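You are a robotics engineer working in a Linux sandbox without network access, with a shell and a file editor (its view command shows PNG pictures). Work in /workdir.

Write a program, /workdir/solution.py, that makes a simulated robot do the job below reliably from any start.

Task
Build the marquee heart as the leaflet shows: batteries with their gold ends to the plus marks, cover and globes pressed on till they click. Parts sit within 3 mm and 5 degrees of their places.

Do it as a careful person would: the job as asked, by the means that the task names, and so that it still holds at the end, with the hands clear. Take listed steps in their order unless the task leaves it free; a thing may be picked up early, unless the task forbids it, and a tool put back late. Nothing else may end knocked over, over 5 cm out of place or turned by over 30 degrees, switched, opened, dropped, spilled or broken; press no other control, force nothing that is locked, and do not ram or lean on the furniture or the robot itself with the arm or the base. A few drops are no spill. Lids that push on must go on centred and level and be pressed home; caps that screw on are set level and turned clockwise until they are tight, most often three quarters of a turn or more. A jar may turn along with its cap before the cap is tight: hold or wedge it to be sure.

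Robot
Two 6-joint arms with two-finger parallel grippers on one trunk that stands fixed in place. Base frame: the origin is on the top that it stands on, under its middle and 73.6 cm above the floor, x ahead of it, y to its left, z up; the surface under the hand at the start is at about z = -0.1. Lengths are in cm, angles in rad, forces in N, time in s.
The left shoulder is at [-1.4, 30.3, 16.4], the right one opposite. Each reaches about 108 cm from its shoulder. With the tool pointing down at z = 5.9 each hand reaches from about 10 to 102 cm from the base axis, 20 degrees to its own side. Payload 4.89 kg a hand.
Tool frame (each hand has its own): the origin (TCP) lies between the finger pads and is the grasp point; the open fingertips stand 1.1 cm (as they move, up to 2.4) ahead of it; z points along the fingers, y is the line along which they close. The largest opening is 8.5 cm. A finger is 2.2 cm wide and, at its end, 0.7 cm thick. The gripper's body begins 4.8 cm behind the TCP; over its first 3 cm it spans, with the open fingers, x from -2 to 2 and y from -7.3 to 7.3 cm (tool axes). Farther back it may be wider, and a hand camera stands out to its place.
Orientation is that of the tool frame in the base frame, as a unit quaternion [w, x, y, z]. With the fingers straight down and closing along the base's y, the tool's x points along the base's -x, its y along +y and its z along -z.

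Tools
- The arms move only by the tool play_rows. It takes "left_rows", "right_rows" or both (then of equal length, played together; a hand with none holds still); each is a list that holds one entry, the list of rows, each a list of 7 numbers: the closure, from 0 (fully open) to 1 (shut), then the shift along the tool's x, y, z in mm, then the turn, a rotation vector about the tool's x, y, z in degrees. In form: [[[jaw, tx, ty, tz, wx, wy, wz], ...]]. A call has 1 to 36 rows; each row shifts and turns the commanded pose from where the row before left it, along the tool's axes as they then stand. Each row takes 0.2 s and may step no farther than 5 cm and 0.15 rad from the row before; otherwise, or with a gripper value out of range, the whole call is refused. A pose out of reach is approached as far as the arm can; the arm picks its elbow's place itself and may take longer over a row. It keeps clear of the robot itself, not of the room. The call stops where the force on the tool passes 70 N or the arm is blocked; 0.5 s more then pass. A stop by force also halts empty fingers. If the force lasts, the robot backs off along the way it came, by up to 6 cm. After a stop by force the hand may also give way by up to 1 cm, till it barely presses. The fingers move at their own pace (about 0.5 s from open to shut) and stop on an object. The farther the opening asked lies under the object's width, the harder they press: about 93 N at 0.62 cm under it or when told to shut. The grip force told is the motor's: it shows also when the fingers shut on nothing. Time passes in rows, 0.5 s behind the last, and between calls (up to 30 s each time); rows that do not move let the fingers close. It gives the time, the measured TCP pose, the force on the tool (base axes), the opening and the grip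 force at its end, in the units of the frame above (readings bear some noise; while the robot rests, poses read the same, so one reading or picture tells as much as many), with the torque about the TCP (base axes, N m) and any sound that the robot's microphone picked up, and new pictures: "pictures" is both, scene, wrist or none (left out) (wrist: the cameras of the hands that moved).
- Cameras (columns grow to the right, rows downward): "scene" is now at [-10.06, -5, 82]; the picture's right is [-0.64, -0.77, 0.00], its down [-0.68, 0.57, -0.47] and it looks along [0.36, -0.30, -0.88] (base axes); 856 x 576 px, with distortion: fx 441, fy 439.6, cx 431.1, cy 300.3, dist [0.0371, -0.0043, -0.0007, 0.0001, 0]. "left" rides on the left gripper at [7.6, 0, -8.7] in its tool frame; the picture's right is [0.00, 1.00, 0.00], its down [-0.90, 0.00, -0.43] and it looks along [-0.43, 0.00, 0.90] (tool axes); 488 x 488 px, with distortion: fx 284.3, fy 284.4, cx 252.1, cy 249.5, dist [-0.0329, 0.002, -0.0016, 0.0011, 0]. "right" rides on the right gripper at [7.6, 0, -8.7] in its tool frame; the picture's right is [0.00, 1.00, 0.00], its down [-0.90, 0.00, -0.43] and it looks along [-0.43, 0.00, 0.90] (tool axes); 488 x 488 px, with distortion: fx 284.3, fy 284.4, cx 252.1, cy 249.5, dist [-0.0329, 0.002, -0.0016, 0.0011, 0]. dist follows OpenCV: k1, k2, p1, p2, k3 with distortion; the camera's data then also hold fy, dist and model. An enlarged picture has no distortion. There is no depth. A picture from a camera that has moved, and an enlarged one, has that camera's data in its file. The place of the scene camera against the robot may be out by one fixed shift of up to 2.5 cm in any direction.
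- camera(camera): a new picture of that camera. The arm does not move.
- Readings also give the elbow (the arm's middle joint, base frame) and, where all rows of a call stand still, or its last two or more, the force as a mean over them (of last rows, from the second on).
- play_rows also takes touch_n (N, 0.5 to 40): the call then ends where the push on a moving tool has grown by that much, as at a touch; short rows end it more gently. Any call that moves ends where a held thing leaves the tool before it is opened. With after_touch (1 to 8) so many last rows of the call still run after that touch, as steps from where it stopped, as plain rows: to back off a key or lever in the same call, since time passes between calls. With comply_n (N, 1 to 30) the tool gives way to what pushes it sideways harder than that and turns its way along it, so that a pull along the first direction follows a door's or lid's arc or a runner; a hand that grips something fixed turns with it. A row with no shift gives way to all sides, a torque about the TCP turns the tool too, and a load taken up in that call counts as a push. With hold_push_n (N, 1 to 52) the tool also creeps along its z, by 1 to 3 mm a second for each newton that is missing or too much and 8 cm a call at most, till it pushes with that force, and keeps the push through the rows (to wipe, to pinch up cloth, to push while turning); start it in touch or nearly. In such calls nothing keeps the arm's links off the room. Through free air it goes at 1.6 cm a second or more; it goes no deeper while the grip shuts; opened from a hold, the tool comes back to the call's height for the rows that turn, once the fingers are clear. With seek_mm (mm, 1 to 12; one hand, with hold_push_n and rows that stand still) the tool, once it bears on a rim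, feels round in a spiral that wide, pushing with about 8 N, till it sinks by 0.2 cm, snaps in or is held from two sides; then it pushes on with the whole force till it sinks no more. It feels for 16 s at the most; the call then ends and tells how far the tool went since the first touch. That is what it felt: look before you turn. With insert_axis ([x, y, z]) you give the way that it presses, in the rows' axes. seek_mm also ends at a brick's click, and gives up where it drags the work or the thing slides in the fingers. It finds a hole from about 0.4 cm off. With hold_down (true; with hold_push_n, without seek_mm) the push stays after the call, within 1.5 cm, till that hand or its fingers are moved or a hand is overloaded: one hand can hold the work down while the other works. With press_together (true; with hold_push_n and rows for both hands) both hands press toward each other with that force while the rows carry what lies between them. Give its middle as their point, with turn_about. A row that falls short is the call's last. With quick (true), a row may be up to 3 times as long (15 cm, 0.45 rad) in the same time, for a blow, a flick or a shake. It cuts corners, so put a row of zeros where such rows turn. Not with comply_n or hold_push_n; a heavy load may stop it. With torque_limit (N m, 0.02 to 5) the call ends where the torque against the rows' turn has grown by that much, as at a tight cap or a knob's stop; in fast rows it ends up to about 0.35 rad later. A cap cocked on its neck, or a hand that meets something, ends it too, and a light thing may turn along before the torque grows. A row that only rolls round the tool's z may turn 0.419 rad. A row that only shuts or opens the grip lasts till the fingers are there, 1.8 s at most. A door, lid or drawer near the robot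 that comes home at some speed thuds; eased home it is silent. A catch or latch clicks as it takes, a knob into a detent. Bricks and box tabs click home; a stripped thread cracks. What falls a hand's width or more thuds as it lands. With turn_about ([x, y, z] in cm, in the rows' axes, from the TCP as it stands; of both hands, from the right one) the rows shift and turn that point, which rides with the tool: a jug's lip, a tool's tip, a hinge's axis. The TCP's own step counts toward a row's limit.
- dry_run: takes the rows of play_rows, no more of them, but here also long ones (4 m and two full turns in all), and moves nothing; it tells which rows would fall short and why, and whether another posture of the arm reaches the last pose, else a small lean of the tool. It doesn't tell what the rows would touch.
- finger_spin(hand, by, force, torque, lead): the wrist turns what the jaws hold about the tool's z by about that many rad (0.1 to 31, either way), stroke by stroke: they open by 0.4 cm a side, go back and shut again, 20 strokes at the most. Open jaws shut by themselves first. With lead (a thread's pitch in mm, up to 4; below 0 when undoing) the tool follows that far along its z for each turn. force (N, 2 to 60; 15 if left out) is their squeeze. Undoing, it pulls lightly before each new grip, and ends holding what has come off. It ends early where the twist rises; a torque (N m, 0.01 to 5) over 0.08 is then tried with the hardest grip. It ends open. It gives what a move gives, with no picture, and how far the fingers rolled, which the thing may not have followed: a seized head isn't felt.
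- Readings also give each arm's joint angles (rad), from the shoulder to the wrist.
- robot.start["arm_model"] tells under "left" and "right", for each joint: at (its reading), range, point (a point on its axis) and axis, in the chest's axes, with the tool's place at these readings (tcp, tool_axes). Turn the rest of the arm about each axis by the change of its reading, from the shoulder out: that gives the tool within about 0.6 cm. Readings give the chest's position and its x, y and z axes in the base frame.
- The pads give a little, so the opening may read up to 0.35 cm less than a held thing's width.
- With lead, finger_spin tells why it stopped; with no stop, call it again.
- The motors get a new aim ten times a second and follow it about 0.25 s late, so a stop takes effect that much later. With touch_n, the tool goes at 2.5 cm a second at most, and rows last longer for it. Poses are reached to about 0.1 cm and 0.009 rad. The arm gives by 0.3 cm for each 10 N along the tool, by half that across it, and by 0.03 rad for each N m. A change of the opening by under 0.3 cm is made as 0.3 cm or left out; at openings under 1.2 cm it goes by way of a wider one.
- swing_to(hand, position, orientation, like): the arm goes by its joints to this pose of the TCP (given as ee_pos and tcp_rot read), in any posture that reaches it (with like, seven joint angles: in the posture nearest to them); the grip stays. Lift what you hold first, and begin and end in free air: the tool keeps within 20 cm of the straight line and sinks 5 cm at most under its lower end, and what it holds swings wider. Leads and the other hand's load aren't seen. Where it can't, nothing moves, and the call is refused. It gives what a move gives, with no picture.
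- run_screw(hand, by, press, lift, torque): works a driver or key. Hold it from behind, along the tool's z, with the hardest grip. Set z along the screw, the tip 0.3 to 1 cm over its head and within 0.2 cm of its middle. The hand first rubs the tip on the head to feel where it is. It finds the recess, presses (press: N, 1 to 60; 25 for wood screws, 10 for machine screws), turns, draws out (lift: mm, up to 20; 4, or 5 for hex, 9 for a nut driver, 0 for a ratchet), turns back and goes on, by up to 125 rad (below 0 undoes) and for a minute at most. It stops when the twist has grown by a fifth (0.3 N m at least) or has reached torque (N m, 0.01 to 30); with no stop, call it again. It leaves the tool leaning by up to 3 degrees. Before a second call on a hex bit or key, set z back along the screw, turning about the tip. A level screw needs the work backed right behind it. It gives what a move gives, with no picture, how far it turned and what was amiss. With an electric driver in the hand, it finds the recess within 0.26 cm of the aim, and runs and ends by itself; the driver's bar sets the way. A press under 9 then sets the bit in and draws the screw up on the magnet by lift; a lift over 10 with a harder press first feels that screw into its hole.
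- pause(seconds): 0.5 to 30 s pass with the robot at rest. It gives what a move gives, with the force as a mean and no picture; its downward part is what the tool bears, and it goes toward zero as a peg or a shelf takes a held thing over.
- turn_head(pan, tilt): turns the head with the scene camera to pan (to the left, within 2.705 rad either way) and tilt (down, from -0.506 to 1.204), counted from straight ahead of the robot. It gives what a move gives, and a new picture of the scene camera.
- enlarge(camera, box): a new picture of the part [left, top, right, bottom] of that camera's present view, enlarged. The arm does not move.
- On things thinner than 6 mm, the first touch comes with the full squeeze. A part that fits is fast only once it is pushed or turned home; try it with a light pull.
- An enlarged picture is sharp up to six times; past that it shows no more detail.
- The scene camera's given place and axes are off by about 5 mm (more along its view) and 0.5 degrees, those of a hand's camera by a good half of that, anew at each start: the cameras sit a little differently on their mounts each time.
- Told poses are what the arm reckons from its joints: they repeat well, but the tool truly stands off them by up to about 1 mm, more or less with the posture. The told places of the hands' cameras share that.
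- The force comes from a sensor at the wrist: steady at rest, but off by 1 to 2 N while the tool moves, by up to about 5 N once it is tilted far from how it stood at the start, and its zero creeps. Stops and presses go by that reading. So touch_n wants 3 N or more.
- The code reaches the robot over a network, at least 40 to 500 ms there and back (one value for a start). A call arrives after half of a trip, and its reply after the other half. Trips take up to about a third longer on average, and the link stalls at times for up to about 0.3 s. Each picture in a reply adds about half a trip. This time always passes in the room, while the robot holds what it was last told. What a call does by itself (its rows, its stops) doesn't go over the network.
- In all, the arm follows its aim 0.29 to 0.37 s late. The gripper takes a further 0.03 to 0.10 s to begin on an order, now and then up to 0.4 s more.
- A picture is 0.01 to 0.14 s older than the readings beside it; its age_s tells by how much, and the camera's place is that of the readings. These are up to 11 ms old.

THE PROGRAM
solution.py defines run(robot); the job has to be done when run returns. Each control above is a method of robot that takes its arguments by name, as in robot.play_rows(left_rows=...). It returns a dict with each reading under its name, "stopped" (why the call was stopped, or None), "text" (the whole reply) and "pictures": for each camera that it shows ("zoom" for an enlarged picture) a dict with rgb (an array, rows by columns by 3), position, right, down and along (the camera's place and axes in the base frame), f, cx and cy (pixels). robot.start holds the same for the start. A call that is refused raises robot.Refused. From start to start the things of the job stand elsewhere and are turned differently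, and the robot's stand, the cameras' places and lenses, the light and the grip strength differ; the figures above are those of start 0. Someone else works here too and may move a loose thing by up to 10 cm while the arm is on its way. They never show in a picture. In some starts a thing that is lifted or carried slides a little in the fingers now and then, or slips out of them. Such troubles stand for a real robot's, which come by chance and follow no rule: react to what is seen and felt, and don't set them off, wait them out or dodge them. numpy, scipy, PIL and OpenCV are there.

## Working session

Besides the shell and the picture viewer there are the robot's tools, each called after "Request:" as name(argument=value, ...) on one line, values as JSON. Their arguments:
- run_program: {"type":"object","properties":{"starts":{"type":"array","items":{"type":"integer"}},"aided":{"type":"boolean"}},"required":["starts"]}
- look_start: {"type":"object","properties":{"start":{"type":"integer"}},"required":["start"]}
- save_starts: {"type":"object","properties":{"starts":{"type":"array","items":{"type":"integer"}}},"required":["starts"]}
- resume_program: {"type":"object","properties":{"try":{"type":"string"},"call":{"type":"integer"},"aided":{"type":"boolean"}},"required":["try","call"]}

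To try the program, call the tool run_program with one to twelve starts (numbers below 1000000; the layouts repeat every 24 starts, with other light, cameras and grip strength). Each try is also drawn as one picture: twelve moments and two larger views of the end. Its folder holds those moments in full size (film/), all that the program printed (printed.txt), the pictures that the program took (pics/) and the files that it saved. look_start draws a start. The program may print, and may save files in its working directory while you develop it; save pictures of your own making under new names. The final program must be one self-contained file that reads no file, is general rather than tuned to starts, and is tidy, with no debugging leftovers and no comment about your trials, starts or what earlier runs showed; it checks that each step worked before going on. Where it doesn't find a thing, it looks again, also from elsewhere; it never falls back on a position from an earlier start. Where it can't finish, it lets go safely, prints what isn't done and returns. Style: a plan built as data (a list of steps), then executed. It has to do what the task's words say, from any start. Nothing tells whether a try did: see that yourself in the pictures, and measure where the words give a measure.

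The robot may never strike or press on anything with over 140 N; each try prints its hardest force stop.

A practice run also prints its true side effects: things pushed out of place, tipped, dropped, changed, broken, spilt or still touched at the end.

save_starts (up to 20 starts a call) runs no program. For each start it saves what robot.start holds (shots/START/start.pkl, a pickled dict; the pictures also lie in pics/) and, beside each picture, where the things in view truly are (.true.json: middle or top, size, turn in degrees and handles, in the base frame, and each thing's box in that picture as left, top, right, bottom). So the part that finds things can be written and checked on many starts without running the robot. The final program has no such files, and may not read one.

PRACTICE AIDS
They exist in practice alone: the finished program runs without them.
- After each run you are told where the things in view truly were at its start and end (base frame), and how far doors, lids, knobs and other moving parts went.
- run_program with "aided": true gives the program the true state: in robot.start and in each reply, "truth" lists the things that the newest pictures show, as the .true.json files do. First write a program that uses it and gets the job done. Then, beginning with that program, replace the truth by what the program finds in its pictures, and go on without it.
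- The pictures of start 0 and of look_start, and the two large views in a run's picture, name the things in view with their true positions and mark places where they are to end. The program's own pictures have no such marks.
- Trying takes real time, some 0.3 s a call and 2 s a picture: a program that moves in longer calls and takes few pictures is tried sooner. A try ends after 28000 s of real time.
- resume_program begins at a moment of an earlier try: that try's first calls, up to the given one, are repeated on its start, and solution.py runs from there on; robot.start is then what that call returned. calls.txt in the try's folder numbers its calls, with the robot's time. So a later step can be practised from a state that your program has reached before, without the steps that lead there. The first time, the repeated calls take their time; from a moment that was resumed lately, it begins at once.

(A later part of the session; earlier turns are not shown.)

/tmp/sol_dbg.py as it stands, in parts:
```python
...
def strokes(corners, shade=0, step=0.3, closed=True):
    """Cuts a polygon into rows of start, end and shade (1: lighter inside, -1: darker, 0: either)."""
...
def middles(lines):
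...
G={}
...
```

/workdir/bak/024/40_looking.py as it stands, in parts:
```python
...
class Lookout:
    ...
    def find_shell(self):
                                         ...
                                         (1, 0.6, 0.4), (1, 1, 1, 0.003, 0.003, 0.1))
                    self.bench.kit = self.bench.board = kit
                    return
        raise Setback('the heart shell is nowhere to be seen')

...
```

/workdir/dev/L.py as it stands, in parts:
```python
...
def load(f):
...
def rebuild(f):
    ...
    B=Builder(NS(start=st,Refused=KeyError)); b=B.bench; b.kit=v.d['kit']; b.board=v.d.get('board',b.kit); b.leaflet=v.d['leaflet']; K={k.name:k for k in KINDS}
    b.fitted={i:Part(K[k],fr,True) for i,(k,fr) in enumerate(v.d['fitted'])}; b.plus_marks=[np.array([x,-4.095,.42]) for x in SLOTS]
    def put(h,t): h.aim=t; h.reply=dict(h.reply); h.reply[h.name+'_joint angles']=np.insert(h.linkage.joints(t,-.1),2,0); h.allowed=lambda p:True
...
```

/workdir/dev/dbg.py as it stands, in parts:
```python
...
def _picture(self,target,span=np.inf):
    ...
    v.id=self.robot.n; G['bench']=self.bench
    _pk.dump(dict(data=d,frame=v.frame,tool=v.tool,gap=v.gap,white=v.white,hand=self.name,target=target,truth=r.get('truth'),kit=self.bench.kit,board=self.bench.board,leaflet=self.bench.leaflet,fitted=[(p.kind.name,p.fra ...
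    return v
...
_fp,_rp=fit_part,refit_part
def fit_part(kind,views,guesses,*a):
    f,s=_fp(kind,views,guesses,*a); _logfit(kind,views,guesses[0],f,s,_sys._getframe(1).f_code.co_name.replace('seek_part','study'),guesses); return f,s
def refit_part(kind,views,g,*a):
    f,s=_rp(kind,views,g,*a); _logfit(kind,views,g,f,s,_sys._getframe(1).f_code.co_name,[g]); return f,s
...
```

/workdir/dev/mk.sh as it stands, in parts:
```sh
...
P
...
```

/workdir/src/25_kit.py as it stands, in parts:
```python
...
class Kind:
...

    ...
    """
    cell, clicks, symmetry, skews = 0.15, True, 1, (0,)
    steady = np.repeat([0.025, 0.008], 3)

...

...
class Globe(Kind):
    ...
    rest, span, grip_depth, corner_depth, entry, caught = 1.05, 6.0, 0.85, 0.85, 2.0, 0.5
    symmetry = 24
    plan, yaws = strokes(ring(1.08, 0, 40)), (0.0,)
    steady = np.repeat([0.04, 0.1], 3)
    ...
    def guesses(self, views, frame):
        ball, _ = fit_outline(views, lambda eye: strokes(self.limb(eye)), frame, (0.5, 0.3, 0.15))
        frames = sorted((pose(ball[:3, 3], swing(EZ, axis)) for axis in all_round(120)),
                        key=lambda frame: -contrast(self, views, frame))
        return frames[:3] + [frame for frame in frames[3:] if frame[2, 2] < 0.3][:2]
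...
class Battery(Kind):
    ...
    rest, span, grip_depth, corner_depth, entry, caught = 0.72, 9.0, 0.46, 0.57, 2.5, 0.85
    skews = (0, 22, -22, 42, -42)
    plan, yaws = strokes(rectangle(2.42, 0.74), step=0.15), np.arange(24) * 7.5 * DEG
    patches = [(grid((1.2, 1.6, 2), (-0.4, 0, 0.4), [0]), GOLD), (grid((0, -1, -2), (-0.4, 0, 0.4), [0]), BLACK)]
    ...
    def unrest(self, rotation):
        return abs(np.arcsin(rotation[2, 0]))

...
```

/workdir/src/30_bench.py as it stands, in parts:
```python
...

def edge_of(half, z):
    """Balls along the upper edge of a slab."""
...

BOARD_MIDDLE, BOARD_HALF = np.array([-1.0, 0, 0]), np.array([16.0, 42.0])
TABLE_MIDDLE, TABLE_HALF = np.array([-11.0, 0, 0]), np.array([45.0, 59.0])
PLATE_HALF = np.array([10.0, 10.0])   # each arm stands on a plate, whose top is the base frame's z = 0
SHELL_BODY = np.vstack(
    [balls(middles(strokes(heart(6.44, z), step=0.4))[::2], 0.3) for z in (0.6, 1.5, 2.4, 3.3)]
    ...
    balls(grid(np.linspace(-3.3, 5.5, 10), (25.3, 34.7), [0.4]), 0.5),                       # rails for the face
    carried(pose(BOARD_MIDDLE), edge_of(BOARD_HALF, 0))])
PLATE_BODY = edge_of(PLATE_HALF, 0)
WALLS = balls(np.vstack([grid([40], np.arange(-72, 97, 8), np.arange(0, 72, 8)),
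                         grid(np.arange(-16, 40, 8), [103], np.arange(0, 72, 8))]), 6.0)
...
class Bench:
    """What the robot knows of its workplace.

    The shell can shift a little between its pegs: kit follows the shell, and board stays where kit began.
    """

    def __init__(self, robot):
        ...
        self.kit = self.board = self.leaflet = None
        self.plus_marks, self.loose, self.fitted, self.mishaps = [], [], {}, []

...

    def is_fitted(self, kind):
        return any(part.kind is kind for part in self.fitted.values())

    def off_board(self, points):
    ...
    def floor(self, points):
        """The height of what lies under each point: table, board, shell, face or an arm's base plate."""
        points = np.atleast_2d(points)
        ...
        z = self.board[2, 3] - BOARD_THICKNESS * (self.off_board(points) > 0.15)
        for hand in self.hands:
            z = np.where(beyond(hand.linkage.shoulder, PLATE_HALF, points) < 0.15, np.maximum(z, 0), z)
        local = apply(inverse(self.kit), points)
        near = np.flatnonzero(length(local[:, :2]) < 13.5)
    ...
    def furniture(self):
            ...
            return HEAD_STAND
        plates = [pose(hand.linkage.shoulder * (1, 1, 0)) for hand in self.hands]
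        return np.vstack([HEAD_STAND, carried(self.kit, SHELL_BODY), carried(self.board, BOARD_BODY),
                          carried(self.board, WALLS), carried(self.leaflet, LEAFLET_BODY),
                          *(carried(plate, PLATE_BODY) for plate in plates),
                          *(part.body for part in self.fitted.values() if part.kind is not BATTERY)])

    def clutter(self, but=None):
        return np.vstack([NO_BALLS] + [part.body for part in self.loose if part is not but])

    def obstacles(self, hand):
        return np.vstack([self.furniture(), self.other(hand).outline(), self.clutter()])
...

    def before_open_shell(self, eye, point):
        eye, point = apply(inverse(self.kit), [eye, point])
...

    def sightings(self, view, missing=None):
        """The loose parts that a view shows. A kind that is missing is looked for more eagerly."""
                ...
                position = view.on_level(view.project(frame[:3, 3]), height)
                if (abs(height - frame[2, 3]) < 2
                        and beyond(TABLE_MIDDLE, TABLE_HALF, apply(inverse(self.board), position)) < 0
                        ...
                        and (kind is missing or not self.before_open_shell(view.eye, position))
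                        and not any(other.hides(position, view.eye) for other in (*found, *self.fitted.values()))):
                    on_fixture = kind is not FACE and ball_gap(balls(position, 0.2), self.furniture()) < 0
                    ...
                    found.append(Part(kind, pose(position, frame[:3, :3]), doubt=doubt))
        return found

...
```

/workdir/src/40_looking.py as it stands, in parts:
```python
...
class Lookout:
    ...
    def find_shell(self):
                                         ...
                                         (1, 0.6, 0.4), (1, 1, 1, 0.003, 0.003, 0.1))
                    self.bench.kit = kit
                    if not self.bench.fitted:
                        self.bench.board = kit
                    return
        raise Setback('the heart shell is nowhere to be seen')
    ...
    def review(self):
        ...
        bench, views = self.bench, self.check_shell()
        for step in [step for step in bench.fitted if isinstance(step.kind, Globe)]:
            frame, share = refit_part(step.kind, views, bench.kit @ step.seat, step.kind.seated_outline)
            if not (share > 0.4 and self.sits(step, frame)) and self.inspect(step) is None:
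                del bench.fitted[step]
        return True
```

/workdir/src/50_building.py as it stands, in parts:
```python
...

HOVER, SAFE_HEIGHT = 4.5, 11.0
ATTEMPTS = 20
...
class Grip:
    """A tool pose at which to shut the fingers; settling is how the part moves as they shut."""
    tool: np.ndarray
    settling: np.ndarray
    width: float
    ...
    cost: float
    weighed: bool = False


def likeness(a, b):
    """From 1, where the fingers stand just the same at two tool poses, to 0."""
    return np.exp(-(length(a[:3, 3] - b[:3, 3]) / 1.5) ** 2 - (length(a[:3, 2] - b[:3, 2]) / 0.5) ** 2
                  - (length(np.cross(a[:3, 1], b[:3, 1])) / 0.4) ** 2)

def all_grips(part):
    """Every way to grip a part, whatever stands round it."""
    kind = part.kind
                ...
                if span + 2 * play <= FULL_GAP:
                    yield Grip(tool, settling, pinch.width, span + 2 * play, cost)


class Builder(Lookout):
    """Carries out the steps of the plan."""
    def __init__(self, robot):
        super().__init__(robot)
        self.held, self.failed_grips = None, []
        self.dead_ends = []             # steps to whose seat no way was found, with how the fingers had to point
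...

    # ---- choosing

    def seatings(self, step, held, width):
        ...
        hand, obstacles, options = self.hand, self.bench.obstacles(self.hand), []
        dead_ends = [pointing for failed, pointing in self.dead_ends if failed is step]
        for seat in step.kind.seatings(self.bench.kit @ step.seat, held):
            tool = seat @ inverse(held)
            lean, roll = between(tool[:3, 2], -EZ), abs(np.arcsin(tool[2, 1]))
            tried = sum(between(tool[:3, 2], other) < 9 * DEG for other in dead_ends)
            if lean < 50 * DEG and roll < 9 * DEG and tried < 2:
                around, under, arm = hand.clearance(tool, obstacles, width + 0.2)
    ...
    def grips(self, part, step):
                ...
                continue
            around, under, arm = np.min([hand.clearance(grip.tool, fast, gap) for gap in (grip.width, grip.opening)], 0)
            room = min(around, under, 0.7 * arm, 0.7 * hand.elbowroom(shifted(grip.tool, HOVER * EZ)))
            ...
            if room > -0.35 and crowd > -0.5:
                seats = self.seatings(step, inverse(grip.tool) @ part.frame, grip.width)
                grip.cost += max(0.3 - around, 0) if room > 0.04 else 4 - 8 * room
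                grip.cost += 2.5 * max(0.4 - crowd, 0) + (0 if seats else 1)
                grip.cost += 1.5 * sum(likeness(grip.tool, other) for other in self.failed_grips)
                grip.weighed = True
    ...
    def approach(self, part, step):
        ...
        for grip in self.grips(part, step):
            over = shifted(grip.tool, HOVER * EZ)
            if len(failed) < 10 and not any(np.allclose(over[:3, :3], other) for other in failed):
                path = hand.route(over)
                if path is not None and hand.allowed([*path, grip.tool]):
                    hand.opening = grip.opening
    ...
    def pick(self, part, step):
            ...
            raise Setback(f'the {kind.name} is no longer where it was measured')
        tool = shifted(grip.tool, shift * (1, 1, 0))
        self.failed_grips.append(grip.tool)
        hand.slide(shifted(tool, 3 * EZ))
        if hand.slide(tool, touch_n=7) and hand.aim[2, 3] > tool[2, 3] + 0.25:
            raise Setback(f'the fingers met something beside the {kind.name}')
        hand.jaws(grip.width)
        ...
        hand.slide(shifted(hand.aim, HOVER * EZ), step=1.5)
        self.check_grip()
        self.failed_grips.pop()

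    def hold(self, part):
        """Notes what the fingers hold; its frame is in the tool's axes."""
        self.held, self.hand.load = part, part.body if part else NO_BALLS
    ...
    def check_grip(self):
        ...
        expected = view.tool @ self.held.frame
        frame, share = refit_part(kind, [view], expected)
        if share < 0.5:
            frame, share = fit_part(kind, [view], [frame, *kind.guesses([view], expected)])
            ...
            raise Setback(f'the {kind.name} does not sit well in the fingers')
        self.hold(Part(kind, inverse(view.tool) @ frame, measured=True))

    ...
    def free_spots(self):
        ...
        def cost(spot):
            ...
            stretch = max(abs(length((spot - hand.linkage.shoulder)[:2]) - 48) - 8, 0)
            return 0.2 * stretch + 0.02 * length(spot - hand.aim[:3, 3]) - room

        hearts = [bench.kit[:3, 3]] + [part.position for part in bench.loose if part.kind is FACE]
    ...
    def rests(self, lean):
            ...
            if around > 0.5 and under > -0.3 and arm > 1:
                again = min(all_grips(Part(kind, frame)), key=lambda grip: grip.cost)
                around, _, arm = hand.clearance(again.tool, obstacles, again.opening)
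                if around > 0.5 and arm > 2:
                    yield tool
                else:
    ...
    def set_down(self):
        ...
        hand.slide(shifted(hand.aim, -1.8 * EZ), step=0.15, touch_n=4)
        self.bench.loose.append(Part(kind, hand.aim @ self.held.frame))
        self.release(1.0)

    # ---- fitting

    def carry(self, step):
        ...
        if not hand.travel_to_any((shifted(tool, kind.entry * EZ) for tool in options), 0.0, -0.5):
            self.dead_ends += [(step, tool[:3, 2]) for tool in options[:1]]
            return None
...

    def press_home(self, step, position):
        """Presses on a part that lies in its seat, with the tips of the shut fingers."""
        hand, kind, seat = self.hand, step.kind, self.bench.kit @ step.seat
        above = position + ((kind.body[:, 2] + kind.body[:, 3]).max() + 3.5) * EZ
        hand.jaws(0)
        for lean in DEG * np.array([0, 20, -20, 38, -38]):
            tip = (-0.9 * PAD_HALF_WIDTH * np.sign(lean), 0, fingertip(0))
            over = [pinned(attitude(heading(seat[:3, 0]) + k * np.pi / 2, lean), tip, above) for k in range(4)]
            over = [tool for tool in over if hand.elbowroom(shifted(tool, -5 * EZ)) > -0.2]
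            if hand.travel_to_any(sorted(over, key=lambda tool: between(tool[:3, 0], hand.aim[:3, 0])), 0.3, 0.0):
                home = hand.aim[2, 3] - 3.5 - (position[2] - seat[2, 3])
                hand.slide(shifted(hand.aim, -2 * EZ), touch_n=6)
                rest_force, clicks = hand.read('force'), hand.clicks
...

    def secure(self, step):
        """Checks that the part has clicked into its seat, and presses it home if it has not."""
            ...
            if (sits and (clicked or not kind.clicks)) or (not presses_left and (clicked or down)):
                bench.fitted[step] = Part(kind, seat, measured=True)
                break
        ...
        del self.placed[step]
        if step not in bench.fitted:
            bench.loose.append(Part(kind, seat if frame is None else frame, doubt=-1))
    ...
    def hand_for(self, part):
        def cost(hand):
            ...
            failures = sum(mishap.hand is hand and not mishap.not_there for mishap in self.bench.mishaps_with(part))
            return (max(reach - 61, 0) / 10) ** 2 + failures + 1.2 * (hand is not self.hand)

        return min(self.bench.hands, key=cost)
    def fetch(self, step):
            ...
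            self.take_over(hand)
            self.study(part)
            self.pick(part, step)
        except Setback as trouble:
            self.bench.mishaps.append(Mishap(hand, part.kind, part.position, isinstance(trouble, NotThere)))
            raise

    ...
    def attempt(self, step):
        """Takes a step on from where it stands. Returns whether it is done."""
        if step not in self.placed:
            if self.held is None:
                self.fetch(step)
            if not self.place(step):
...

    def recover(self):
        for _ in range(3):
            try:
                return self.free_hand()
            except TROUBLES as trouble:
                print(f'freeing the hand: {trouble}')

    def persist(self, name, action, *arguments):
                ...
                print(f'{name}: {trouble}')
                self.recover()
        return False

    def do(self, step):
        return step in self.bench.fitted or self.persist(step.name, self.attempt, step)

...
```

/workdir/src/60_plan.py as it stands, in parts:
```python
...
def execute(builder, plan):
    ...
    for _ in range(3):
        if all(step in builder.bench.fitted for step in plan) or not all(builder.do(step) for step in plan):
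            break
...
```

```bash
cd /workdir && cat > dev/t.py <<'E'
from ed import *
# ---- no plates
sub("PLATE_HALF = np.array([10.0, 10.0])   # each arm stands on a plate, whose top is the base frame's z = 0\n","")
sub("PLATE_BODY = edge_of(PLATE_HALF, 0)\n","")
cut("def edge_of(","BOARD_MIDDLE, BOARD_HALF =","")
sub("    carried(pose(BOARD_MIDDLE), edge_of(BOARD_HALF, 0))])","    balls(BOARD_MIDDLE + middles(strokes(rectangle(*(BOARD_HALF - 0.25), -0.25), step=0.5)), 0.35)])")
sub("""        for hand in self.hands:
            z = np.where(beyond(hand.linkage.shoulder, PLATE_HALF, points) < 0.15, np.maximum(z, 0), z)
""","")
sub("table, board, shell, face or an arm's base plate.","table, board, shell or face.")
cut("        plates = [pose(","    def obstacles(",'''        return np.vstack([HEAD_STAND, carried(self.kit, SHELL_BODY), carried(self.board, BOARD_BODY),
                          carried(self.board, WALLS), carried(self.leaflet, LEAFLET_BODY),
                          *(part.body for part in self.fitted() if part.kind is not BATTERY)])

    def clutter(self, but=None):
        """Balls that cover the loose parts, save those that are most likely not there."""
        return np.vstack([NO_BALLS] + [part.body for part in self.loose if part is not but and part.doubt < 1.3])

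''')
# ---- fitted parts follow the kit
sub("self.plus_marks, self.loose, self.fitted, self.mishaps = [], [], {}, []","self.plus_marks, self.loose, self.done, self.mishaps = [], [], [], []")
sub("""    def is_fitted(self, kind):
        return any(part.kind is kind for part in self.fitted.values())
""","""    def fitted(self):
        return [Part(step.kind, self.kit @ step.seat, measured=True) for step in self.done]

    def is_fitted(self, kind):
        return any(step.kind is kind for step in self.done)

    def move_kit(self, kit):
        \"\"\"The shell can shift a little between its pegs, or ride up on one; any other move is the board's.\"\"\"
        self.kit = kit
        if length(kit[:2, 3] - self.board[:2, 3]) > 0.6 and between(kit[:3, 2], EZ) < 1.5 * DEG:
            self.board = kit
""")
sub('''    """What the robot knows of its workplace.

    The shell can shift a little between its pegs: kit follows the shell, and board stays where kit began.
    """
''','''    """What the robot knows of its workplace, and the steps that are done.

    kit is the kit's frame as the shell has it, and board the same frame as the board under it has it.
    """
''')
sub("(*found, *self.fitted.values())","found + self.fitted()")
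sub("""                self.bench.kit = kit
                return True
""","""                self.bench.move_kit(kit)
                return True
""")
sub("""                    self.bench.kit = kit
                    if not self.bench.fitted:
                        self.bench.board = kit
""","""                    self.bench.kit = self.bench.board = kit
""")
sub("for step in bench.fitted if isinstance","for step in bench.done if isinstance")
sub("del bench.fitted[step]","bench.done.remove(step)")
sub("bench.fitted[step] = Part(kind, seat, measured=True)","bench.done.append(step)")
sub("if step not in bench.fitted:","if step not in bench.done:")
sub("builder.bench.fitted","builder.bench.done",2)
# ---- sightings over the heart are doubtful
cut("    def before_open_shell(","    def sightings(",'''    def before_shell(self, eye, point):
        eye, point = apply(inverse(self.kit), [eye, point])
        line = [eye + (point - eye) * (z - eye[2]) / (point[2] - eye[2]) for z in (point[2], SHELL_RIM)]
        return depth_in(RIM_OUTSIDE, line).max() > -0.5

''')
cut("                if (abs(height - frame[2, 3]) < 2","        return found",'''                on_shell = self.before_shell(view.eye, position)
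                if (abs(height - frame[2, 3]) < 2
                        and beyond(TABLE_MIDDLE, TABLE_HALF, apply(inverse(self.board), position)) < 0
                        and not self.on_leaflet(view.eye, position)
                        and (kind is missing or self.is_fitted(FACE) or not on_shell)
                        and not any(other.hides(position, view.eye) for other in found + self.fitted())):
                    on_fixture = on_shell or ball_gap(balls(position, 0.2), self.furniture()) < 0
                    doubt = (5 * max(0.7 - score, 0) + 1.5 * (on_fixture and kind is not FACE)
                             + 0.015 * max(self.off_board(position), 0))
                    found.append(Part(kind, pose(position, frame[:3, :3]), doubt=doubt))
''')
# ---- fits
cut("def fit_part(","def refit_part(",'''def fit_part(kind, views, guesses, misplaced, rivals=()):
    """The pose in which a part fits the views best, and the share of its outline that was found.

    misplaced(frame) tells by how much a pose is impossible. rivals are earlier fits.
    """
    def merit(fit):
        return fit[1] + contrast(kind, views, fit[0]) - 2 * max(misplaced(fit[0]), 0)

    reaches = kind.span * np.array([0.06, 0.04, 0.02, 0.012, 0.012])
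    return max([*rivals, *(fit_outline(views, kind.outline, guess, reaches) for guess in guesses)], key=merit)


def seek_part(kind, views, sighted, floor):
    """The pose of a part that was only sighted, or None. After a poor fit it starts again from all round."""
    def sunk(frame):
        return min(floor - 0.2 - apply(frame, kind.foot)[:, 2].min(), 0.2)

    frame, share = fit_part(kind, views, kind.guesses(views, sighted), sunk)
    if share < 0.85:
        others = [guess for by in ring(0.7, 0, 6) for guess in kind.guesses(views, shifted(sighted, by))[:2]]
        frame, share = fit_part(kind, views, [frame, *others], sunk, [(frame, share)])
    there = share + contrast(kind, views, frame) > 1.05 and any(has_its_colours(kind, view, frame) for view in views)
    return frame if there else None


''')
sub("""        ball, _ = fit_outline(views, lambda eye: strokes(self.limb(eye)), frame, (0.5, 0.3, 0.15))
        frames = sorted((pose(ball[:3, 3], swing(EZ, axis)) for axis in all_round(120)),
""","""        if len(views) > 1:
            frame, _ = fit_outline(views, lambda eye: strokes(self.limb(eye)), frame, (0.5, 0.3, 0.15))
        frames = sorted((pose(frame[:3, 3], swing(EZ, axis)) for axis in all_round(120)),
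""")
cut("        frame, share = refit_part(kind, [view], expected)\n","        self.hold(Part(kind, inverse(view.tool)",'''
        def strayed(frame):
            return length(frame[:3, 3] - expected[:3, 3]) - kind.span / 6

        frame, share = refit_part(kind, [view], expected)
        if share < 0.5:
            frame, share = fit_part(kind, [view], [frame, *kind.guesses([view], expected)], strayed, [(frame, share)])
        if share < 0.35 or strayed(frame) > 0:
            raise Setback(f'the {kind.name} does not sit well in the fingers')
''')
# ---- grips with a drag
sub('''    """A tool pose at which to shut the fingers; settling is how the part moves as they shut."""
    tool: np.ndarray
''','''    """The fingers come down to the pose entry and shut at the pose tool; settling is how the part moves by that."""
    entry: np.ndarray
    tool: np.ndarray
''')
sub("""                    yield Grip(tool, settling, pinch.width, span + 2 * play, cost)
""","""                    yield Grip(tool, tool, settling, pinch.width, span + 2 * play, cost)
                if kind.rolls and not (skew or rise) and pinch.width < 2.2:
                    for drag in (DRAG * pinch.across, -DRAG * pinch.across):
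                        yield Grip(shifted(tool, (deepest + 0.32) * EZ), shifted(tool, drag), pose(drag),
                                   pinch.width, span + 2 * play, cost + 2)
""")
sub('''    """Every way to grip a part, whatever stands round it."""''','''    """Every way to grip a part, whatever stands round it. The fingertips may first roll it aside."""''')
sub("HOVER, SAFE_HEIGHT = 4.5, 11.0","HOVER, SAFE_HEIGHT, DRAG = 4.5, 11.0, 1.2")
sub("    cell, clicks, symmetry, skews = 0.15, True, 1, (0,)","    cell, clicks, rolls, symmetry, skews = 0.15, True, False, 1, (0,)")
sub("    symmetry = 24\n","    rolls, symmetry = True, 24\n")
sub("    skews = (0, 22, -22, 42, -42)\n","    rolls, skews = True, (0, 22, -22, 42, -42)\n")
cut("            around, under, arm = np.min([hand.clearance(grip.tool, fast","                seats = self.seatings",'''            around, under, arm = np.min([hand.clearance(tool, fast, gap) for tool, gap in grip.stages()], 0)
            room = min(around, under, 0.3 * arm, 0.3 * hand.elbowroom(shifted(grip.tool, HOVER * EZ)))
            crowd = min(gripper_gap(tool, gap, clutter) for tool, gap in grip.stages())
            if room > -0.15 and crowd > -0.5:
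''')
sub("""    weighed: bool = False
""","""    weighed: bool = False

    def stages(self):
        \"\"\"The tool poses and openings that it needs room for.\"\"\"
        first = [] if self.entry is self.tool else [(self.entry, self.opening)]
        return first + [(self.tool, self.opening), (self.tool, self.width)]
""")
sub("if room > 0.04 else 4 - 8 * room","if room > 0.02 else 4 - 10 * room")
sub("            over = shifted(grip.tool, HOVER * EZ)\n","            over = shifted(grip.entry, HOVER * EZ)\n")
sub("hand.allowed([*path, grip.tool])","hand.allowed([*path, grip.entry, grip.tool])")
sub("""        tool = shifted(grip.tool, shift * (1, 1, 0))
        self.failed_grips.append(grip.tool)
        hand.slide(shifted(tool, 3 * EZ))
        if hand.slide(tool, touch_n=7) and hand.aim[2, 3] > tool[2, 3] + 0.25:
""","""        entry, tool = (shifted(at, shift * (1, 1, 0)) for at in (grip.entry, grip.tool))
        self.tried.grips.append(grip.tool)
        hand.slide(shifted(entry, 3 * EZ))
        aside = shifted(tool, (entry[2, 3] - tool[2, 3]) * EZ)
        if hand.slide(entry, aside, tool, touch_n=7) and length(hand.aim[:3, 3] - tool[:3, 3]) > 0.25:
""")
sub("""        self.check_grip()
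        self.failed_grips.pop()
""","""        self.check_grip()
""")
sub("for other in self.failed_grips)","for other in self.tried.grips)")
# ---- per-step memory
sub('''class Builder(Lookout):''','''class Tried:
    """What has been tried for one step, so that the next try differs."""

    def __init__(self):
        self.grips = []
        self.spots, self.hands = [], []     # where, and by which hand, the part was laid down again
        self.dead_ends = []                 # how the fingers had to point when no way to the seat was found


class Builder(Lookout):''')
cut("        self.held, self.failed_grips = None, []","\n    # ---- choosing",'''        self.held, self.tried = None, Tried()
        self.placed = {}                    # steps whose part lies in its seat unchecked, with the clicks heard before
        self.shaken = False                 # whether a setback may have moved the shell
''')
sub("        dead_ends = [pointing for failed, pointing in self.dead_ends if failed is step]\n","")
sub("""            tried = sum(between(tool[:3, 2], other) < 9 * DEG for other in dead_ends)
            if lean < 50 * DEG and roll < 9 * DEG and tried < 2:""","""            dead_ends = sum(between(tool[:3, 2], other) < 9 * DEG for other in self.tried.dead_ends)
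            if lean < 50 * DEG and roll < 9 * DEG and dead_ends < 2:""")
sub("self.dead_ends += [(step, tool[:3, 2]) for tool in options[:1]]","self.tried.dead_ends += [tool[:3, 2] for tool in options[:1]]")
sub("""            return 0.2 * stretch + 0.02 * length(spot - hand.aim[:3, 3]) - room
""","""            used = sum(length(spot - other) < 5 for other in self.tried.spots[:-1])
            return 0.2 * stretch + 0.02 * length(spot - hand.aim[:3, 3]) + used - room
""")
sub("""                again = min(all_grips(Part(kind, frame)), key=lambda grip: grip.cost)
                around, _, arm = hand.clearance(again.tool, obstacles, again.opening)
                if around > 0.5 and arm > 2:
""","""                again = sorted(all_grips(Part(kind, frame)), key=lambda grip: grip.cost)[:6]
                rooms = np.array([hand.clearance(grip.tool, obstacles, grip.opening) for grip in again])
                if (rooms > (0.5, -0.1, 0.3)).all(1).sum() >= 4:
""")
sub("""        self.bench.loose.append(Part(kind, hand.aim @ self.held.frame))
""","""        self.bench.loose.append(Part(kind, hand.aim @ self.held.frame))
        self.tried.spots.append(self.bench.loose[-1].position)
        self.tried.hands.append(hand)
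""")
sub("""            return (max(reach - 61, 0) / 10) ** 2 + failures + 1.2 * (hand is not self.hand)
""","""            failures += 0.5 * max(self.tried.hands.count(hand) - 1, 0)
            return (max(reach - 61, 0) / 10) ** 2 + failures + 1.2 * (hand is not self.hand)
""")
sub("""        if step not in self.placed:
            if self.held is None:
""","""        if self.shaken and self.held is None:
            self.shaken = False
            self.check_shell()
        if step not in self.placed:
            if self.held is None:
""")
sub("""    def recover(self):
""","""    def recover(self, trouble):
        self.shaken = not isinstance(trouble, NotThere)
""")
sub("""            except TROUBLES as trouble:
                print(f'freeing the hand: {trouble}')""","""            except TROUBLES as further:
                print(f'freeing the hand: {further}')""")
sub("                self.recover()\n","                self.recover(trouble)\n")
sub("""        return step in self.bench.fitted or self.persist(""","""        self.tried = Tried()
        return step in self.bench.done or self.persist(""")
E
python3 dev/t.py && sed -i "s/for p in self.bench.fitted.values()/for p in self.bench.fitted()/" dev/dbg.py && sed -i "s/b.fitted={i:Part(K\[k\],fr,True) for i,(k,fr) in enumerate(v.d\['fitted'\])}/b.done=[Step(k,K[k],inverse(b.kit)@fr) for k,fr in v.d['fitted']]/" dev/L.py && sh dev/mk.sh && python3 dev/chk.py; cat dev/mock.py | cut -c1-260
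```

```text
"""Kinematic mock: python3 dev/mock.py seed0 seed1"""
from L import *
import time
def make(rng,lay=None):
    st=pickle.load(open('/workdir/shots/0/start.pkl','rb'))
    B=Builder(NS(start=st,Refused=KeyError)); b=B.bench
    x=rng.choice([rng.uniform(29,32),rng.uniform(29,45)]); y=rng.uniform(-52,-38) if rng.random()<.7 else rng.uniform(2,13); yaw=rng.uniform(-7,7)
    if lay: x,y,yaw=lay
    b.kit=b.board=pose((x,y,rng.uniform(-.2,1)),turn(yaw*DEG*EZ)); b.leaflet=b.kit@pose((23.9,rng.uniform(-6,6),12.5),turn(-LEAFLET_SLOPE*EY))
    sg=rng.choice([-1,1]); b.plus_marks=[np.array([x,s*4.095,.42]) for x,s in zip(SLOTS,(sg,-sg))]
    for h in b.hands:
        h.reply=dict(h.reply); h.allowed=lambda p:True
        def play(poses,h=h,**o):
            q=h.linkage.joints(poses[-1],-.05)
            if q is None: raise Setback('mock: out of reach')
            h.aim=poses[-1]; h.reply[h.name+'_joint angles']=np.insert(q,2,0)
            if h.opening>0 or not len(h.load): h.reply[h.name+'_finger_gap']=h.opening
            return False
        h._play=play; h.measured=lambda h=h:h.aim
        h.travel_to_any=lambda ps,h=h:h._play([next(ps)]); h.aim=pose(); B.park(h,y); del h.travel_to_any
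    return B,(round(float(x),1),round(y,1),round(yaw))
def somepart(rng,B,kind):
    b=B.bench
    while True:
        if kind is FACE: p=apply(b.board,(rng.uniform(-8,3),rng.uniform(26,34),1.2)); R=turn(rng.uniform(-3.2,3.2)*EZ)
        else:
            p=apply(b.board,(rng.uniform(-16,14),rng.uniform(-45,-15),kind.rest)); R=turn(rng.uniform(-3.2,3.2)*EZ)
            p[2]=b.floor(p)[0]+kind.rest
        part=Part(kind,pose(p,R),True)
        if kind is FACE or ball_gap(part.body,b.furniture())>0.1: return part
def test(seed,lay=None):
    rng=np.random.default_rng(seed); B,lay=make(rng,lay); b=B.bench; bad=[]; t=time.time()
    hands=[b.right] if lay[1]<-20 else [b.hands[seed%2]]
    for h in hands:
      B.hand=h
      for st in make_plan(b.plus_marks):
        part=somepart(rng,B,st.kind); b.loose=[part]
        try:
            for _k in range(5):
                vs=[]
                for _ in range(2):
                    if not B.turn_to(part.position,max(20,st.kind.span+2),st.kind.span,vs): raise Setback('study')
                    vs.append(h.view_from(h.aim))
                g=B.approach(part,st); h.slide(g.tool); b.loose=[]
                B.hold(Part(st.kind,inverse(g.tool)@g.settling@part.frame,True)); h.opening=0; h.reply[h.name+'_finger_gap']=g.width
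                h.slide(shifted(h.aim,HOVER*EZ)); B.check_grip=lambda:None
                n=len(B.seatings(st,B.held.frame,h.gap+.2))
                tool=B.carry(st)
                if tool is None:
                    bad.append(f'{st.name}: carry {n} c{g.cost:.1f}'); B.set_down(); part=b.loose[-1]; part.frame[2,3]=b.floor(part.position)[0]+st.kind.rest; part.measured=True
                else: h.slide(tool); B.release(.5); break
            else: bad.append('STUCK')
            b.loose=[]; seat=b.kit@st.seat; vs=[]
            for _ in range(2):
                if not B.turn_to(seat[:3,3],max(22,st.kind.span+2),st.kind.span,vs): raise Setback('inspect')
                vs.append(h.view_from(h.aim))
            pressed=[]; B.press=lambda *a:pressed.append(1); B.press_home(st,seat[:3,3])
            if not pressed: raise Setback('press')
            if not B.turn_to(seat[:3,3],max(22,st.kind.span+2),st.kind.span): raise Setback('inspect after press')
        except Setback as e:
            bad.append(f'{st.name}: {e} {apply(inverse(b.kit),part.position)[:2].round()}'); B.hold(None); h.jaws(FULL_GAP); h._play([pose(apply(b.kit,(5,0,25)),attitude(0))])
        b.fitted[st]=Part(st.kind,b.kit@st.seat,True)
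    print(seed,lay,hands[0].name,'%.0fs'%(time.time()-t),bad,flush=True)
if __name__=='__main__':
    for s in range(int(sys.argv[1]),int(sys.argv[2])): test(s)
```

```bash
cd /workdir && python3 - <<'E'
import sys; sys.path.insert(0,'dev')
from ed import *
sub("self.tried.spots[:-1]","self.tried.spots")
E
sed -i 's/b.fitted\[st\]=Part(st.kind,b.kit@st.seat,True)/b.done.append(st)/' dev/mock.py
cat > dev/mock2.py <<'E'
"""Whole-plan logic mock (perception stubbed): python3 dev/mock2.py seed0 seed1"""
import L
from mock import *
from mc import sample,REG
REG[WHITE_GLOBE]=((-9,18),(-48,4))
L.refit_part=lambda kind,views,f,*a:(f,1.)
def test(seed,verbose=False):
    rng=np.random.default_rng(seed); B,lay=make(rng); b=B.bench; t=time.time(); ev=[]
    L.print=lambda s:ev.append(s)
    b.loose=[somepart(rng,B,FACE)]
    for kind in [COVER,BATTERY,BATTERY]+[WHITE_GLOBE]*5+[YELLOW_GLOBE]*5:
        while True:
            p=sample(rng,B,WHITE_GLOBE if isinstance(kind,Globe) else kind); p.kind=kind; p.measured=False
            if ball_gap(p.body,b.clutter())>.3 and -depth_in(RIM_OUTSIDE,[apply(inverse(b.kit),p.position)])[0]>1.5: b.loose.append(p); break
    for h in b.hands: h.picture=lambda *a,h=h:h.view_from(h.aim)
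    def look(p,d,s):
        vs=[]
        for _ in range(2):
            if not B.turn_to(p,d,s,vs): raise Setback(f'{B.hand.name} cannot look')
            vs.append(B.hand.view_from(B.hand.aim))
    def study(part): look(part.position,max(20,part.kind.span+2),part.kind.span); part.measured=True
    def cal(): look(b.kit[:3,3]+6*EZ,28,24); B.hand.white=1
    B.study=study; B.calibrate=B.check_shell=cal; B.check_grip=lambda:None; B.review=lambda:True; B.survey=lambda *a:None; B.hand.white=1
    ap=B.approach
    def approach(part,st):
        g=ap(part,st); h=B.hand; j=h.jaws
        if verbose: ev.append(f'[{st.name} {h.name} {apply(inverse(b.kit),part.position).round(1)} {att(g.tool)} c{g.cost:.1f}]')
        def jaws(o):
            j(o)
            if o==0: h.reply[h.name+'_finger_gap']=g.width; del h.jaws
        h.jaws=jaws; return g
    B.approach=approach; B.insert=lambda st,tool:B.hand.slide(tool); B.press=lambda *a:setattr(B.hand,'clicks',B.hand.clicks+1)
    def inspect(st): s=b.kit@st.seat; look(s[:3,3],max(22,st.kind.span+2),st.kind.span); return s
    B.inspect=inspect; sd=B.set_down; n=[0,0]
    def set_down():
        sd(); p=b.loose[-1]; n[0]+=1; n[1]=max(n[1],len(B.tried.spots)); fl=b.floor(p.position)[0]
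        if isinstance(p.kind,Globe):
            up=between(p.frame[:3,2],EZ)<15*DEG
            p.frame=pose((*p.position[:2],fl+(1.55 if up else 1.05)),np.eye(3) if up else swing(EZ,level(heading(p.frame[:3,2])+rng.uniform(-.35,.35))))
    B.set_down=set_down
    left=execute(B,make_plan(b.plus_marks)); B.persist('w',B.withdraw)
    u=[f'{e} x{ev.count(e)}' for e in dict.fromkeys(ev)]
    print(seed,lay,'%.0fs'%(time.time()-t),'setdowns',n,'FAIL '+left[0]+str([apply(inverse(b.kit),p.position).round(1).tolist() for p in b.loose if p.kind.name in left[0]]) if left else 'ok',u if verbose else u[:3],flush=True)
if __name__=='__main__':
    for s in range(int(sys.argv[1]),int(sys.argv[2])): test(s,len(sys.argv)>3)
E
(timeout 560 python3 dev/mock2.py 0 20 > /tmp/m1 2>&1 & timeout 560 python3 dev/mock2.py 20 40 > /tmp/m2 2>&1; wait); cat /tmp/m1 /tmp/m2 | cut -c1-260
```

```text
0 (30.9, -40.6, 6) 116s setdowns [3, 2] FAIL yellow globe 5[[10.2, 0.5, 1.0]] ['yellow globe 1: the right hand has no room to grip the yellow globe x1', 'yellow globe 5: the right hand has no room to grip the yellow globe x14', 'yellow globe 5: left cannot loo
1 (30.5, 5.4, -1) 25s setdowns [5, 2] ok []
2 (29.8, -43.6, 3) 21s setdowns [6, 2] ok []
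3 (29.3, -50.7, -1) 25s setdowns [6, 3] ok []
4 (37.2, -43.5, -2) 26s setdowns [5, 2] ok []
sol:1505: RuntimeWarning: invalid value encountered in arcsin
5 (31.4, -51.2, -2) 26s setdowns [6, 3] ok []
6 (34.5, -38.2, 2) 22s setdowns [4, 1] ok []
7 (43.4, -47.8, 5) 24s setdowns [4, 1] ok []
8 (30.0, 11.6, -2) 33s setdowns [7, 2] ok []
9 (31.6, 9.9, 6) 44s setdowns [6, 1] ok []
10 (32.3, -44.8, -5) 21s setdowns [5, 2] ok []
11 (37.0, -49.9, 6) 22s setdowns [4, 1] ok []
12 (29.8, -47.1, -4) 28s setdowns [7, 3] ok []
13 (31.6, -50.9, 6) 19s setdowns [3, 1] ok []
14 (31.5, 9.1, 1) 28s setdowns [5, 1] ok []
15 (31.1, -44.0, -5) 27s setdowns [6, 2] ok []
16 (35.9, -43.3, -7) 25s setdowns [5, 2] ok []
17 (31.5, -49.0, -2) 23s setdowns [5, 2] ok []
20 (36.4, -46.3, -6) 14s setdowns [2, 1] ok []
21 (31.3, -43.2, 7) 23s setdowns [4, 3] ok []
22 (32.2, -45.6, 7) 31s setdowns [6, 2] ok []
23 (31.1, -42.9, 5) 27s setdowns [5, 2] ok []
24 (35.5, -44.1, 1) 19s setdowns [4, 1] ok []
25 (29.5, -52.0, -4) 30s setdowns [6, 3] ok []
26 (30.5, 10.9, 1) 38s setdowns [8, 2] ok []
27 (34.0, -39.0, 4) 25s setdowns [7, 3] ok []
28 (43.2, -51.3, -2) 21s setdowns [3, 2] ok []
29 (29.2, -50.2, -7) 17s setdowns [1, 1] ok []
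30 (29.7, -41.0, 5) 22s setdowns [4, 2] ok []
31 (30.1, -42.5, -6) 30s setdowns [6, 4] ok []
32 (29.5, -42.4, 7) 21s setdowns [6, 2] ok []
33 (38.1, -43.8, -2) 29s setdowns [5, 2] ok []
34 (29.0, -45.2, 4) 21s setdowns [4, 1] ok []
35 (36.3, 3.1, -7) 37s setdowns [7, 2] ok []
36 (29.5, -42.4, 0) 19s setdowns [3, 1] ok []
37 (31.1, 5.5, -1) 43s setdowns [11, 3] ok []
38 (30.5, -38.9, -6) 26s setdowns [5, 2] ok []
39 (37.6, -43.9, 4) 25s setdowns [4, 2] ok []
```

```bash
cd /workdir && cat > dev/t.py <<'E'
from ed import *
sub("lean, roll = between(tool[:3, 2], -EZ), abs(np.arcsin(tool[2, 1]))","lean, roll = between(tool[:3, 2], -EZ), abs(between(tool[:3, 1], EZ) - np.pi / 2)")
sub("        return abs(np.arcsin(rotation[2, 0]))","        return abs(between(rotation[:, 0], EZ) - np.pi / 2)")
cut("    def press_home(self, step, position):","    def secure(",'''    def press_home(self, step, position):
        """Presses on a part that lies in its seat."""
        hand, kind, seat = self.hand, step.kind, self.bench.kit @ step.seat
        clicks = hand.clicks
        if self.poise(Part(kind, pose(position), measured=True), heading(seat[:3, 0]) + np.arange(4) * np.pi / 2):
            home, rest_force = hand.aim[2, 3] - POISE - (position[2] - seat[2, 3]), hand.read('force')
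            hand.slide(shifted(hand.aim, -(POISE + 1) * EZ), step=0.2, touch_n=6)
            self.press(kind, home, rest_force, FULL_PUSH if kind.clicks else LIGHT_PUSH, clicks)
            hand.slide(shifted(hand.aim, 6 * EZ))
        hand.jaws(FULL_GAP)

''')
sub('''    def hold(self, part):
''','''    def poise(self, part, yaws, margin=0.3):
        """Brings the tips of the shut fingers just over the top of a part. Returns whether there was a way."""
        hand, obstacles = self.hand, np.vstack([self.bench.furniture(), self.bench.clutter(but=part)])
        top = np.append(part.position[:2], (part.body[:, 2] + part.body[:, 3]).max())
        hand.jaws(0)
        for lean in DEG * np.array([0, 20, -20, 38, -38, 48]):
            tip = (-0.9 * PAD_HALF_WIDTH * np.sign(lean), 0, fingertip(0))
            tools = [pinned(attitude(yaw, lean), tip, top) for yaw in yaws]
            tools = [tool for tool in tools if gripper_gap(tool, 0, obstacles) > -0.1
                     and hand.elbowroom(shifted(tool, -1.5 * EZ)) > -0.2]
            tools.sort(key=lambda tool: between(tool[:3, 0], hand.aim[:3, 0]))
            if hand.travel_to_any((shifted(tool, (POISE + 2) * EZ) for tool in tools), 0.3, 0.0):
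                return not hand.slide(shifted(hand.aim, -2 * EZ), touch_n=6)
        return False

    def nudge(self, part):
        """Rolls or drags a part toward more room, with the fingertips on its top."""
        bench, hand = self.bench, self.hand
        obstacles = np.vstack([bench.furniture(), bench.clutter(but=part)])

        def room(way):
            gaps = [ball_gap(carried(pose(share * way), part.body), obstacles) for share in (0.2, 0.5, 1)]
            from_base = length((part.position + way - hand.linkage.shoulder)[:2])
            return np.minimum(gaps, 2).sum() + 0.7 * min(from_base, 22)

        if self.poise(part, np.arange(12) * 30 * DEG):
            if hand.slide(shifted(hand.aim, -(POISE + 0.6) * EZ), step=0.1, touch_n=3.5):
                hand.slide(shifted(hand.aim, max(ring(3, 0, 16), key=room)), step=0.3, touch_n=12)
        raise Setback(f'the {part.kind.name} needed more room')

    def hold(self, part):
''')
sub("def poise(self, part, yaws, margin=0.3):","def poise(self, part, yaws):")
sub("""            self.study(part)
            self.pick(part, step)
""","""            self.study(part)
            if len(self.bench.mishaps_with(part)) % 4 == 3:
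                self.nudge(part)
            self.pick(part, step)
""")
E
python3 dev/t.py && sh dev/mk.sh && python3 dev/chk.py; cat dev/x_base.py | head -30 | cut -c1-200; ls dev
```

```text
UNDEFINED POISE in <genexpr>
UNDEFINED POISE in nudge
UNDEFINED POISE in press_home
UNDEFINED POISE in press_home
UNDEFINED POISE in <genexpr>
UNDEFINED POISE in nudge
UNDEFINED POISE in press_home
UNDEFINED POISE in press_home
unknown attrs: ['Refused', 'start']
unused attrs/methods: []
import numpy as np, cv2
from scipy.spatial.transform import Rotation
np.set_printoptions(precision=2,suppress=True,linewidth=170)
class X:
    def __init__(s,robot,h,jaw=1.0):
        s.h=h; s.r=robot; s.rep=robot.start; s.p0=np.array(s.rep[h+'_ee_pos']); s.R=Rotation.from_quat(np.roll(s.rep[h+'_tcp_rot'],-1)).as_matrix(); s.jaw=jaw; s.snap=False; s.n=0; s.calls=0
        s.show('start')
    def show(s,tag):
        r=s.rep; H=s.h; R=Rotation.from_quat(np.roll(r[H+'_tcp_rot'],-1)).as_matrix()
        h=[l for l in r['text'].split('\n') if l.startswith('heard')]; s.snap|=bool(h)
        print(tag,np.array(r[H+'_ee_pos'])-s.p0,'F',np.array(r[H+'_force']),'M',np.array(r[H+'_moment']),'rot',np.degrees(Rotation.from_matrix(R@s.R.T).as_rotvec()),'gap',r[H+'_finger_gap'],h or '',(r
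    def go(s,*ds,**k):
        s.calls+=1
        if s.calls>60: raise SystemExit('call limit')
        s.rep=s.r.play_rows(**{s.h+'_rows':[[[s.jaw,*(10*s.R.T@np.array(d,float)).tolist(),0,0,0] for d in ds]]},**k); s.show(str(ds[0])+(str(k) if k else ''))
    def pic(s,box=(190,230,320,360)):
        s.n+=1; cv2.imwrite(f'x{s.n}.png',s.r.enlarge(camera=s.h,box=list(box))['pictures']['zoom']['rgb'][...,::-1])
    @property
    def F(s): return s.rep[s.h+'_force'][2]
L.py
a.py
b.py
ba.py
base.py
boards.pkl
c.py
cal.pkl
cal27.npy
chk.py
d.py
dbg.py
dims.py
e1.py
e2.py
e3.py
e4.py
e5.py
e6.py
e_plate.py
ed.py
k.py
lay.pkl
m1.py
m2.py
m3.py
m4.py
m5.py
m6.py
m7.py
m8.py
mc.py
mk.sh
mm.sh
mock.py
mock2.py
mont.py
refit.py
s1.py
sf.py
sm.py
sv.py
t.py
t2.py
t3.py
u.py
x_base.py
x_dry.py
```

```bash
cd /workdir && python3 - <<'E'
import sys; sys.path.insert(0,'dev')
from ed import *
sub("HOVER, SAFE_HEIGHT, DRAG = 4.5, 11.0, 1.2","HOVER, POISE, SAFE_HEIGHT, DRAG = 4.5, 1.5, 11.0, 1.2")
E
cat > dev/mkres.py <<'E'
"""mkres.py RUN VIEWID bodyfile : builds solution.py = src + dbg + state of that view + body(B, plan)"""
import sys,subprocess,base64
from L import *
f=V(sys.argv[1],int(sys.argv[2])); d=pickle.load(open(f,'rb')); d['data'].pop('rgb')
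st=pickle.load(open(f"shots/{int(sys.argv[1].split('_')[1])%24}/start.pkl",'rb'))
import json
lens={}
for c in ('left','right','scene'):
    lens[c]={k:(np.asarray(v).tolist()) for k,v in st['pictures'][c].items() if k in('position','right','down','along','f','cx','cy')}
def js(x): return {k:js(v) for k,v in x.items()} if isinstance(x,dict) else [js(v) for v in x] if isinstance(x,(list,tuple)) else x.tolist() if hasattr(x,'tolist') else x
st=js({k:v for k,v in st.items() if k!='pictures'}); st['pictures']=lens
open('dev/_res.py','w').write(f'''
_ST={st!r}
_D={js(d)!r}
{open(sys.argv[3]).read()}
def _run(robot):
    robot.limit=400; now=robot.start; robot.start=_ST
    for p in _ST['pictures'].values(): p['rgb']=np.zeros((488,488,3),np.uint8)
    B=Builder(robot); b=B.bench; K={{k.name:k for k in KINDS}}; G['bench']=b
    b.kit,b.board,b.leaflet=(np.array(_D[k]) for k in('kit','board','leaflet'))
    b.done=[Step(k,K[k],inverse(b.kit)@np.array(fr)) for k,fr in _D['fitted']]
    for h in b.hands: h.reply=now; h.aim=h.measured()
    h=B.hand=getattr(b,_D['hand']); told=camera_pose(_D['data'])
    h.correction=inverse(told)@np.array(_D['frame']); h.mount=inverse(np.array(_D['tool']))@told; h.mount_count=30; h.white=np.array(_D['white'])
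    body(B,b,h)
''')
subprocess.run('sh dev/mk.sh dbg _res',shell=True)
E
cat > /tmp/body.py <<'E'
def body(B,b,h):
    st=make_plan([np.array([x,4.095,.42]) for x in SLOTS])[1]
    b.loose=[Part(BATTERY,pose((13.2,-53.2,.2),turn(1.6*EZ)))]
    def f(): B.fetch(st); return True
    B.persist('x',f)
E
python3 dev/mkres.py 026_71 83 /tmp/body.py
```

```text
(no output)
```

Request:
resume_program(try="026_start71", call=82)

```text
start 71: the program ran to its end; ended at 171 s after 16 calls; force stops 0; side effects: mq cell0 is still touched; picture: runs/028_start71/film.png
truly, at the start (base frame, cm): heart face middle [29.6, -16.8, 2.4], turned -143.0 degrees; battery middle [40.5, -63.0, 1.1], turned -94.0 degrees; battery cover middle [14.0, -79.2, 0.9], turned 117.0 degrees; bulb globe middle [25.8, -84.1, 1.4], turned -143.0 degrees; bulb globe middle [44.7, -57.4, 1.4], turned -149.0 degrees; bulb globe middle [28.9, -61.9, 1.4], turned 163.0 degrees; bulb globe middle [48.5, -77.3, 0.7], turned -171.0 degrees; bulb globe middle [37.1, -67.8, 1.4], turned -90.0 degrees; bulb globe middle [33.4, -90.8, 0.5], turned -85.0 degrees; bulb globe middle [33.8, -82.0, 1.4], turned -157.0 degrees; bulb globe middle [40.7, -87.0, 1.4], turned -22.0 degrees; bulb globe middle [25.8, -78.8, 1.4], turned -175.0 degrees; bulb globe middle [34.2, -62.5, 1.4], turned -147.0 degrees
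truly, at the end (base frame, cm): heart face middle [29.6, -16.8, 2.4], turned -143.0 degrees; battery middle [11.9, -53.2, 4.7], turned 93.0 degrees; battery middle [30.6, -45.9, 2.0], turned -92.0 degrees; project board middle [30.8, -45.9, 0.5], turned -93.0 degrees; heart shell middle [31.1, -45.9, 2.8], turned -93.0 degrees; blue shorts middle [12.5, 17.0, 2.7], its own corners (two of the hem, then the upper outer ends) [[8.1, 18.5, -0.4], [8.7, 5.8, -0.4], [19.6, 4.8, 0.1], [22.6, 17.8, -0.2]], the middle of its top edge [14.7, 9.1, -0.4], 19% lying open
END calls 16 t 170 cpu 3
```

```bash
cd /workdir && d=$(ls -d runs/0*_start71 | tail -1); grep -c dry_run $d/log.txt; grep -v dry_run $d/log.txt | cut -c1-170 | head -30
```

```text
0
  3 study battery 0.94 at [-18.32  -8.12  -0.25] moved [ 0.13 -0.19 -0.07] 3.1deg tilt 90
  9 grip right yaw 93 lean -35 roll 0 w 1.43 open 1.93 cost 2.97
  10 pick battery 0.82 at [-18.41  -8.05  -0.19] moved [-0.1   0.07  0.06] 0.1deg tilt 90
  16 check_grip battery 0.74 at [0.55 0.02 2.02] moved [0.02 0.02 0.01] 0.1deg tilt 90
END calls 16 t 170 cpu 3
```

```bash
cd /workdir && cat > /tmp/body.py <<'E'
def body(B,b,h):
    st=make_plan([np.array([x,4.095,.42]) for x in SLOTS])[10]
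    p=Part(YELLOW_GLOBE,pose(apply(b.kit,(6.12,-12.83,1.05)))); b.loose=[p]
    for k in range(2):
        B.study(p)
        try: B.nudge(p)
        except Setback as e: print(e,h.read('force')); B.recover(e)
        p=B.find(YELLOW_GLOBE)
    B.do(st)
E
python3 dev/mkres.py 026_54 571 /tmp/body.py; sed -n '570,571p' runs/026_start54/calls.txt
```

```text
570 779.5 s play_rows
571 779.6 s enlarge
```

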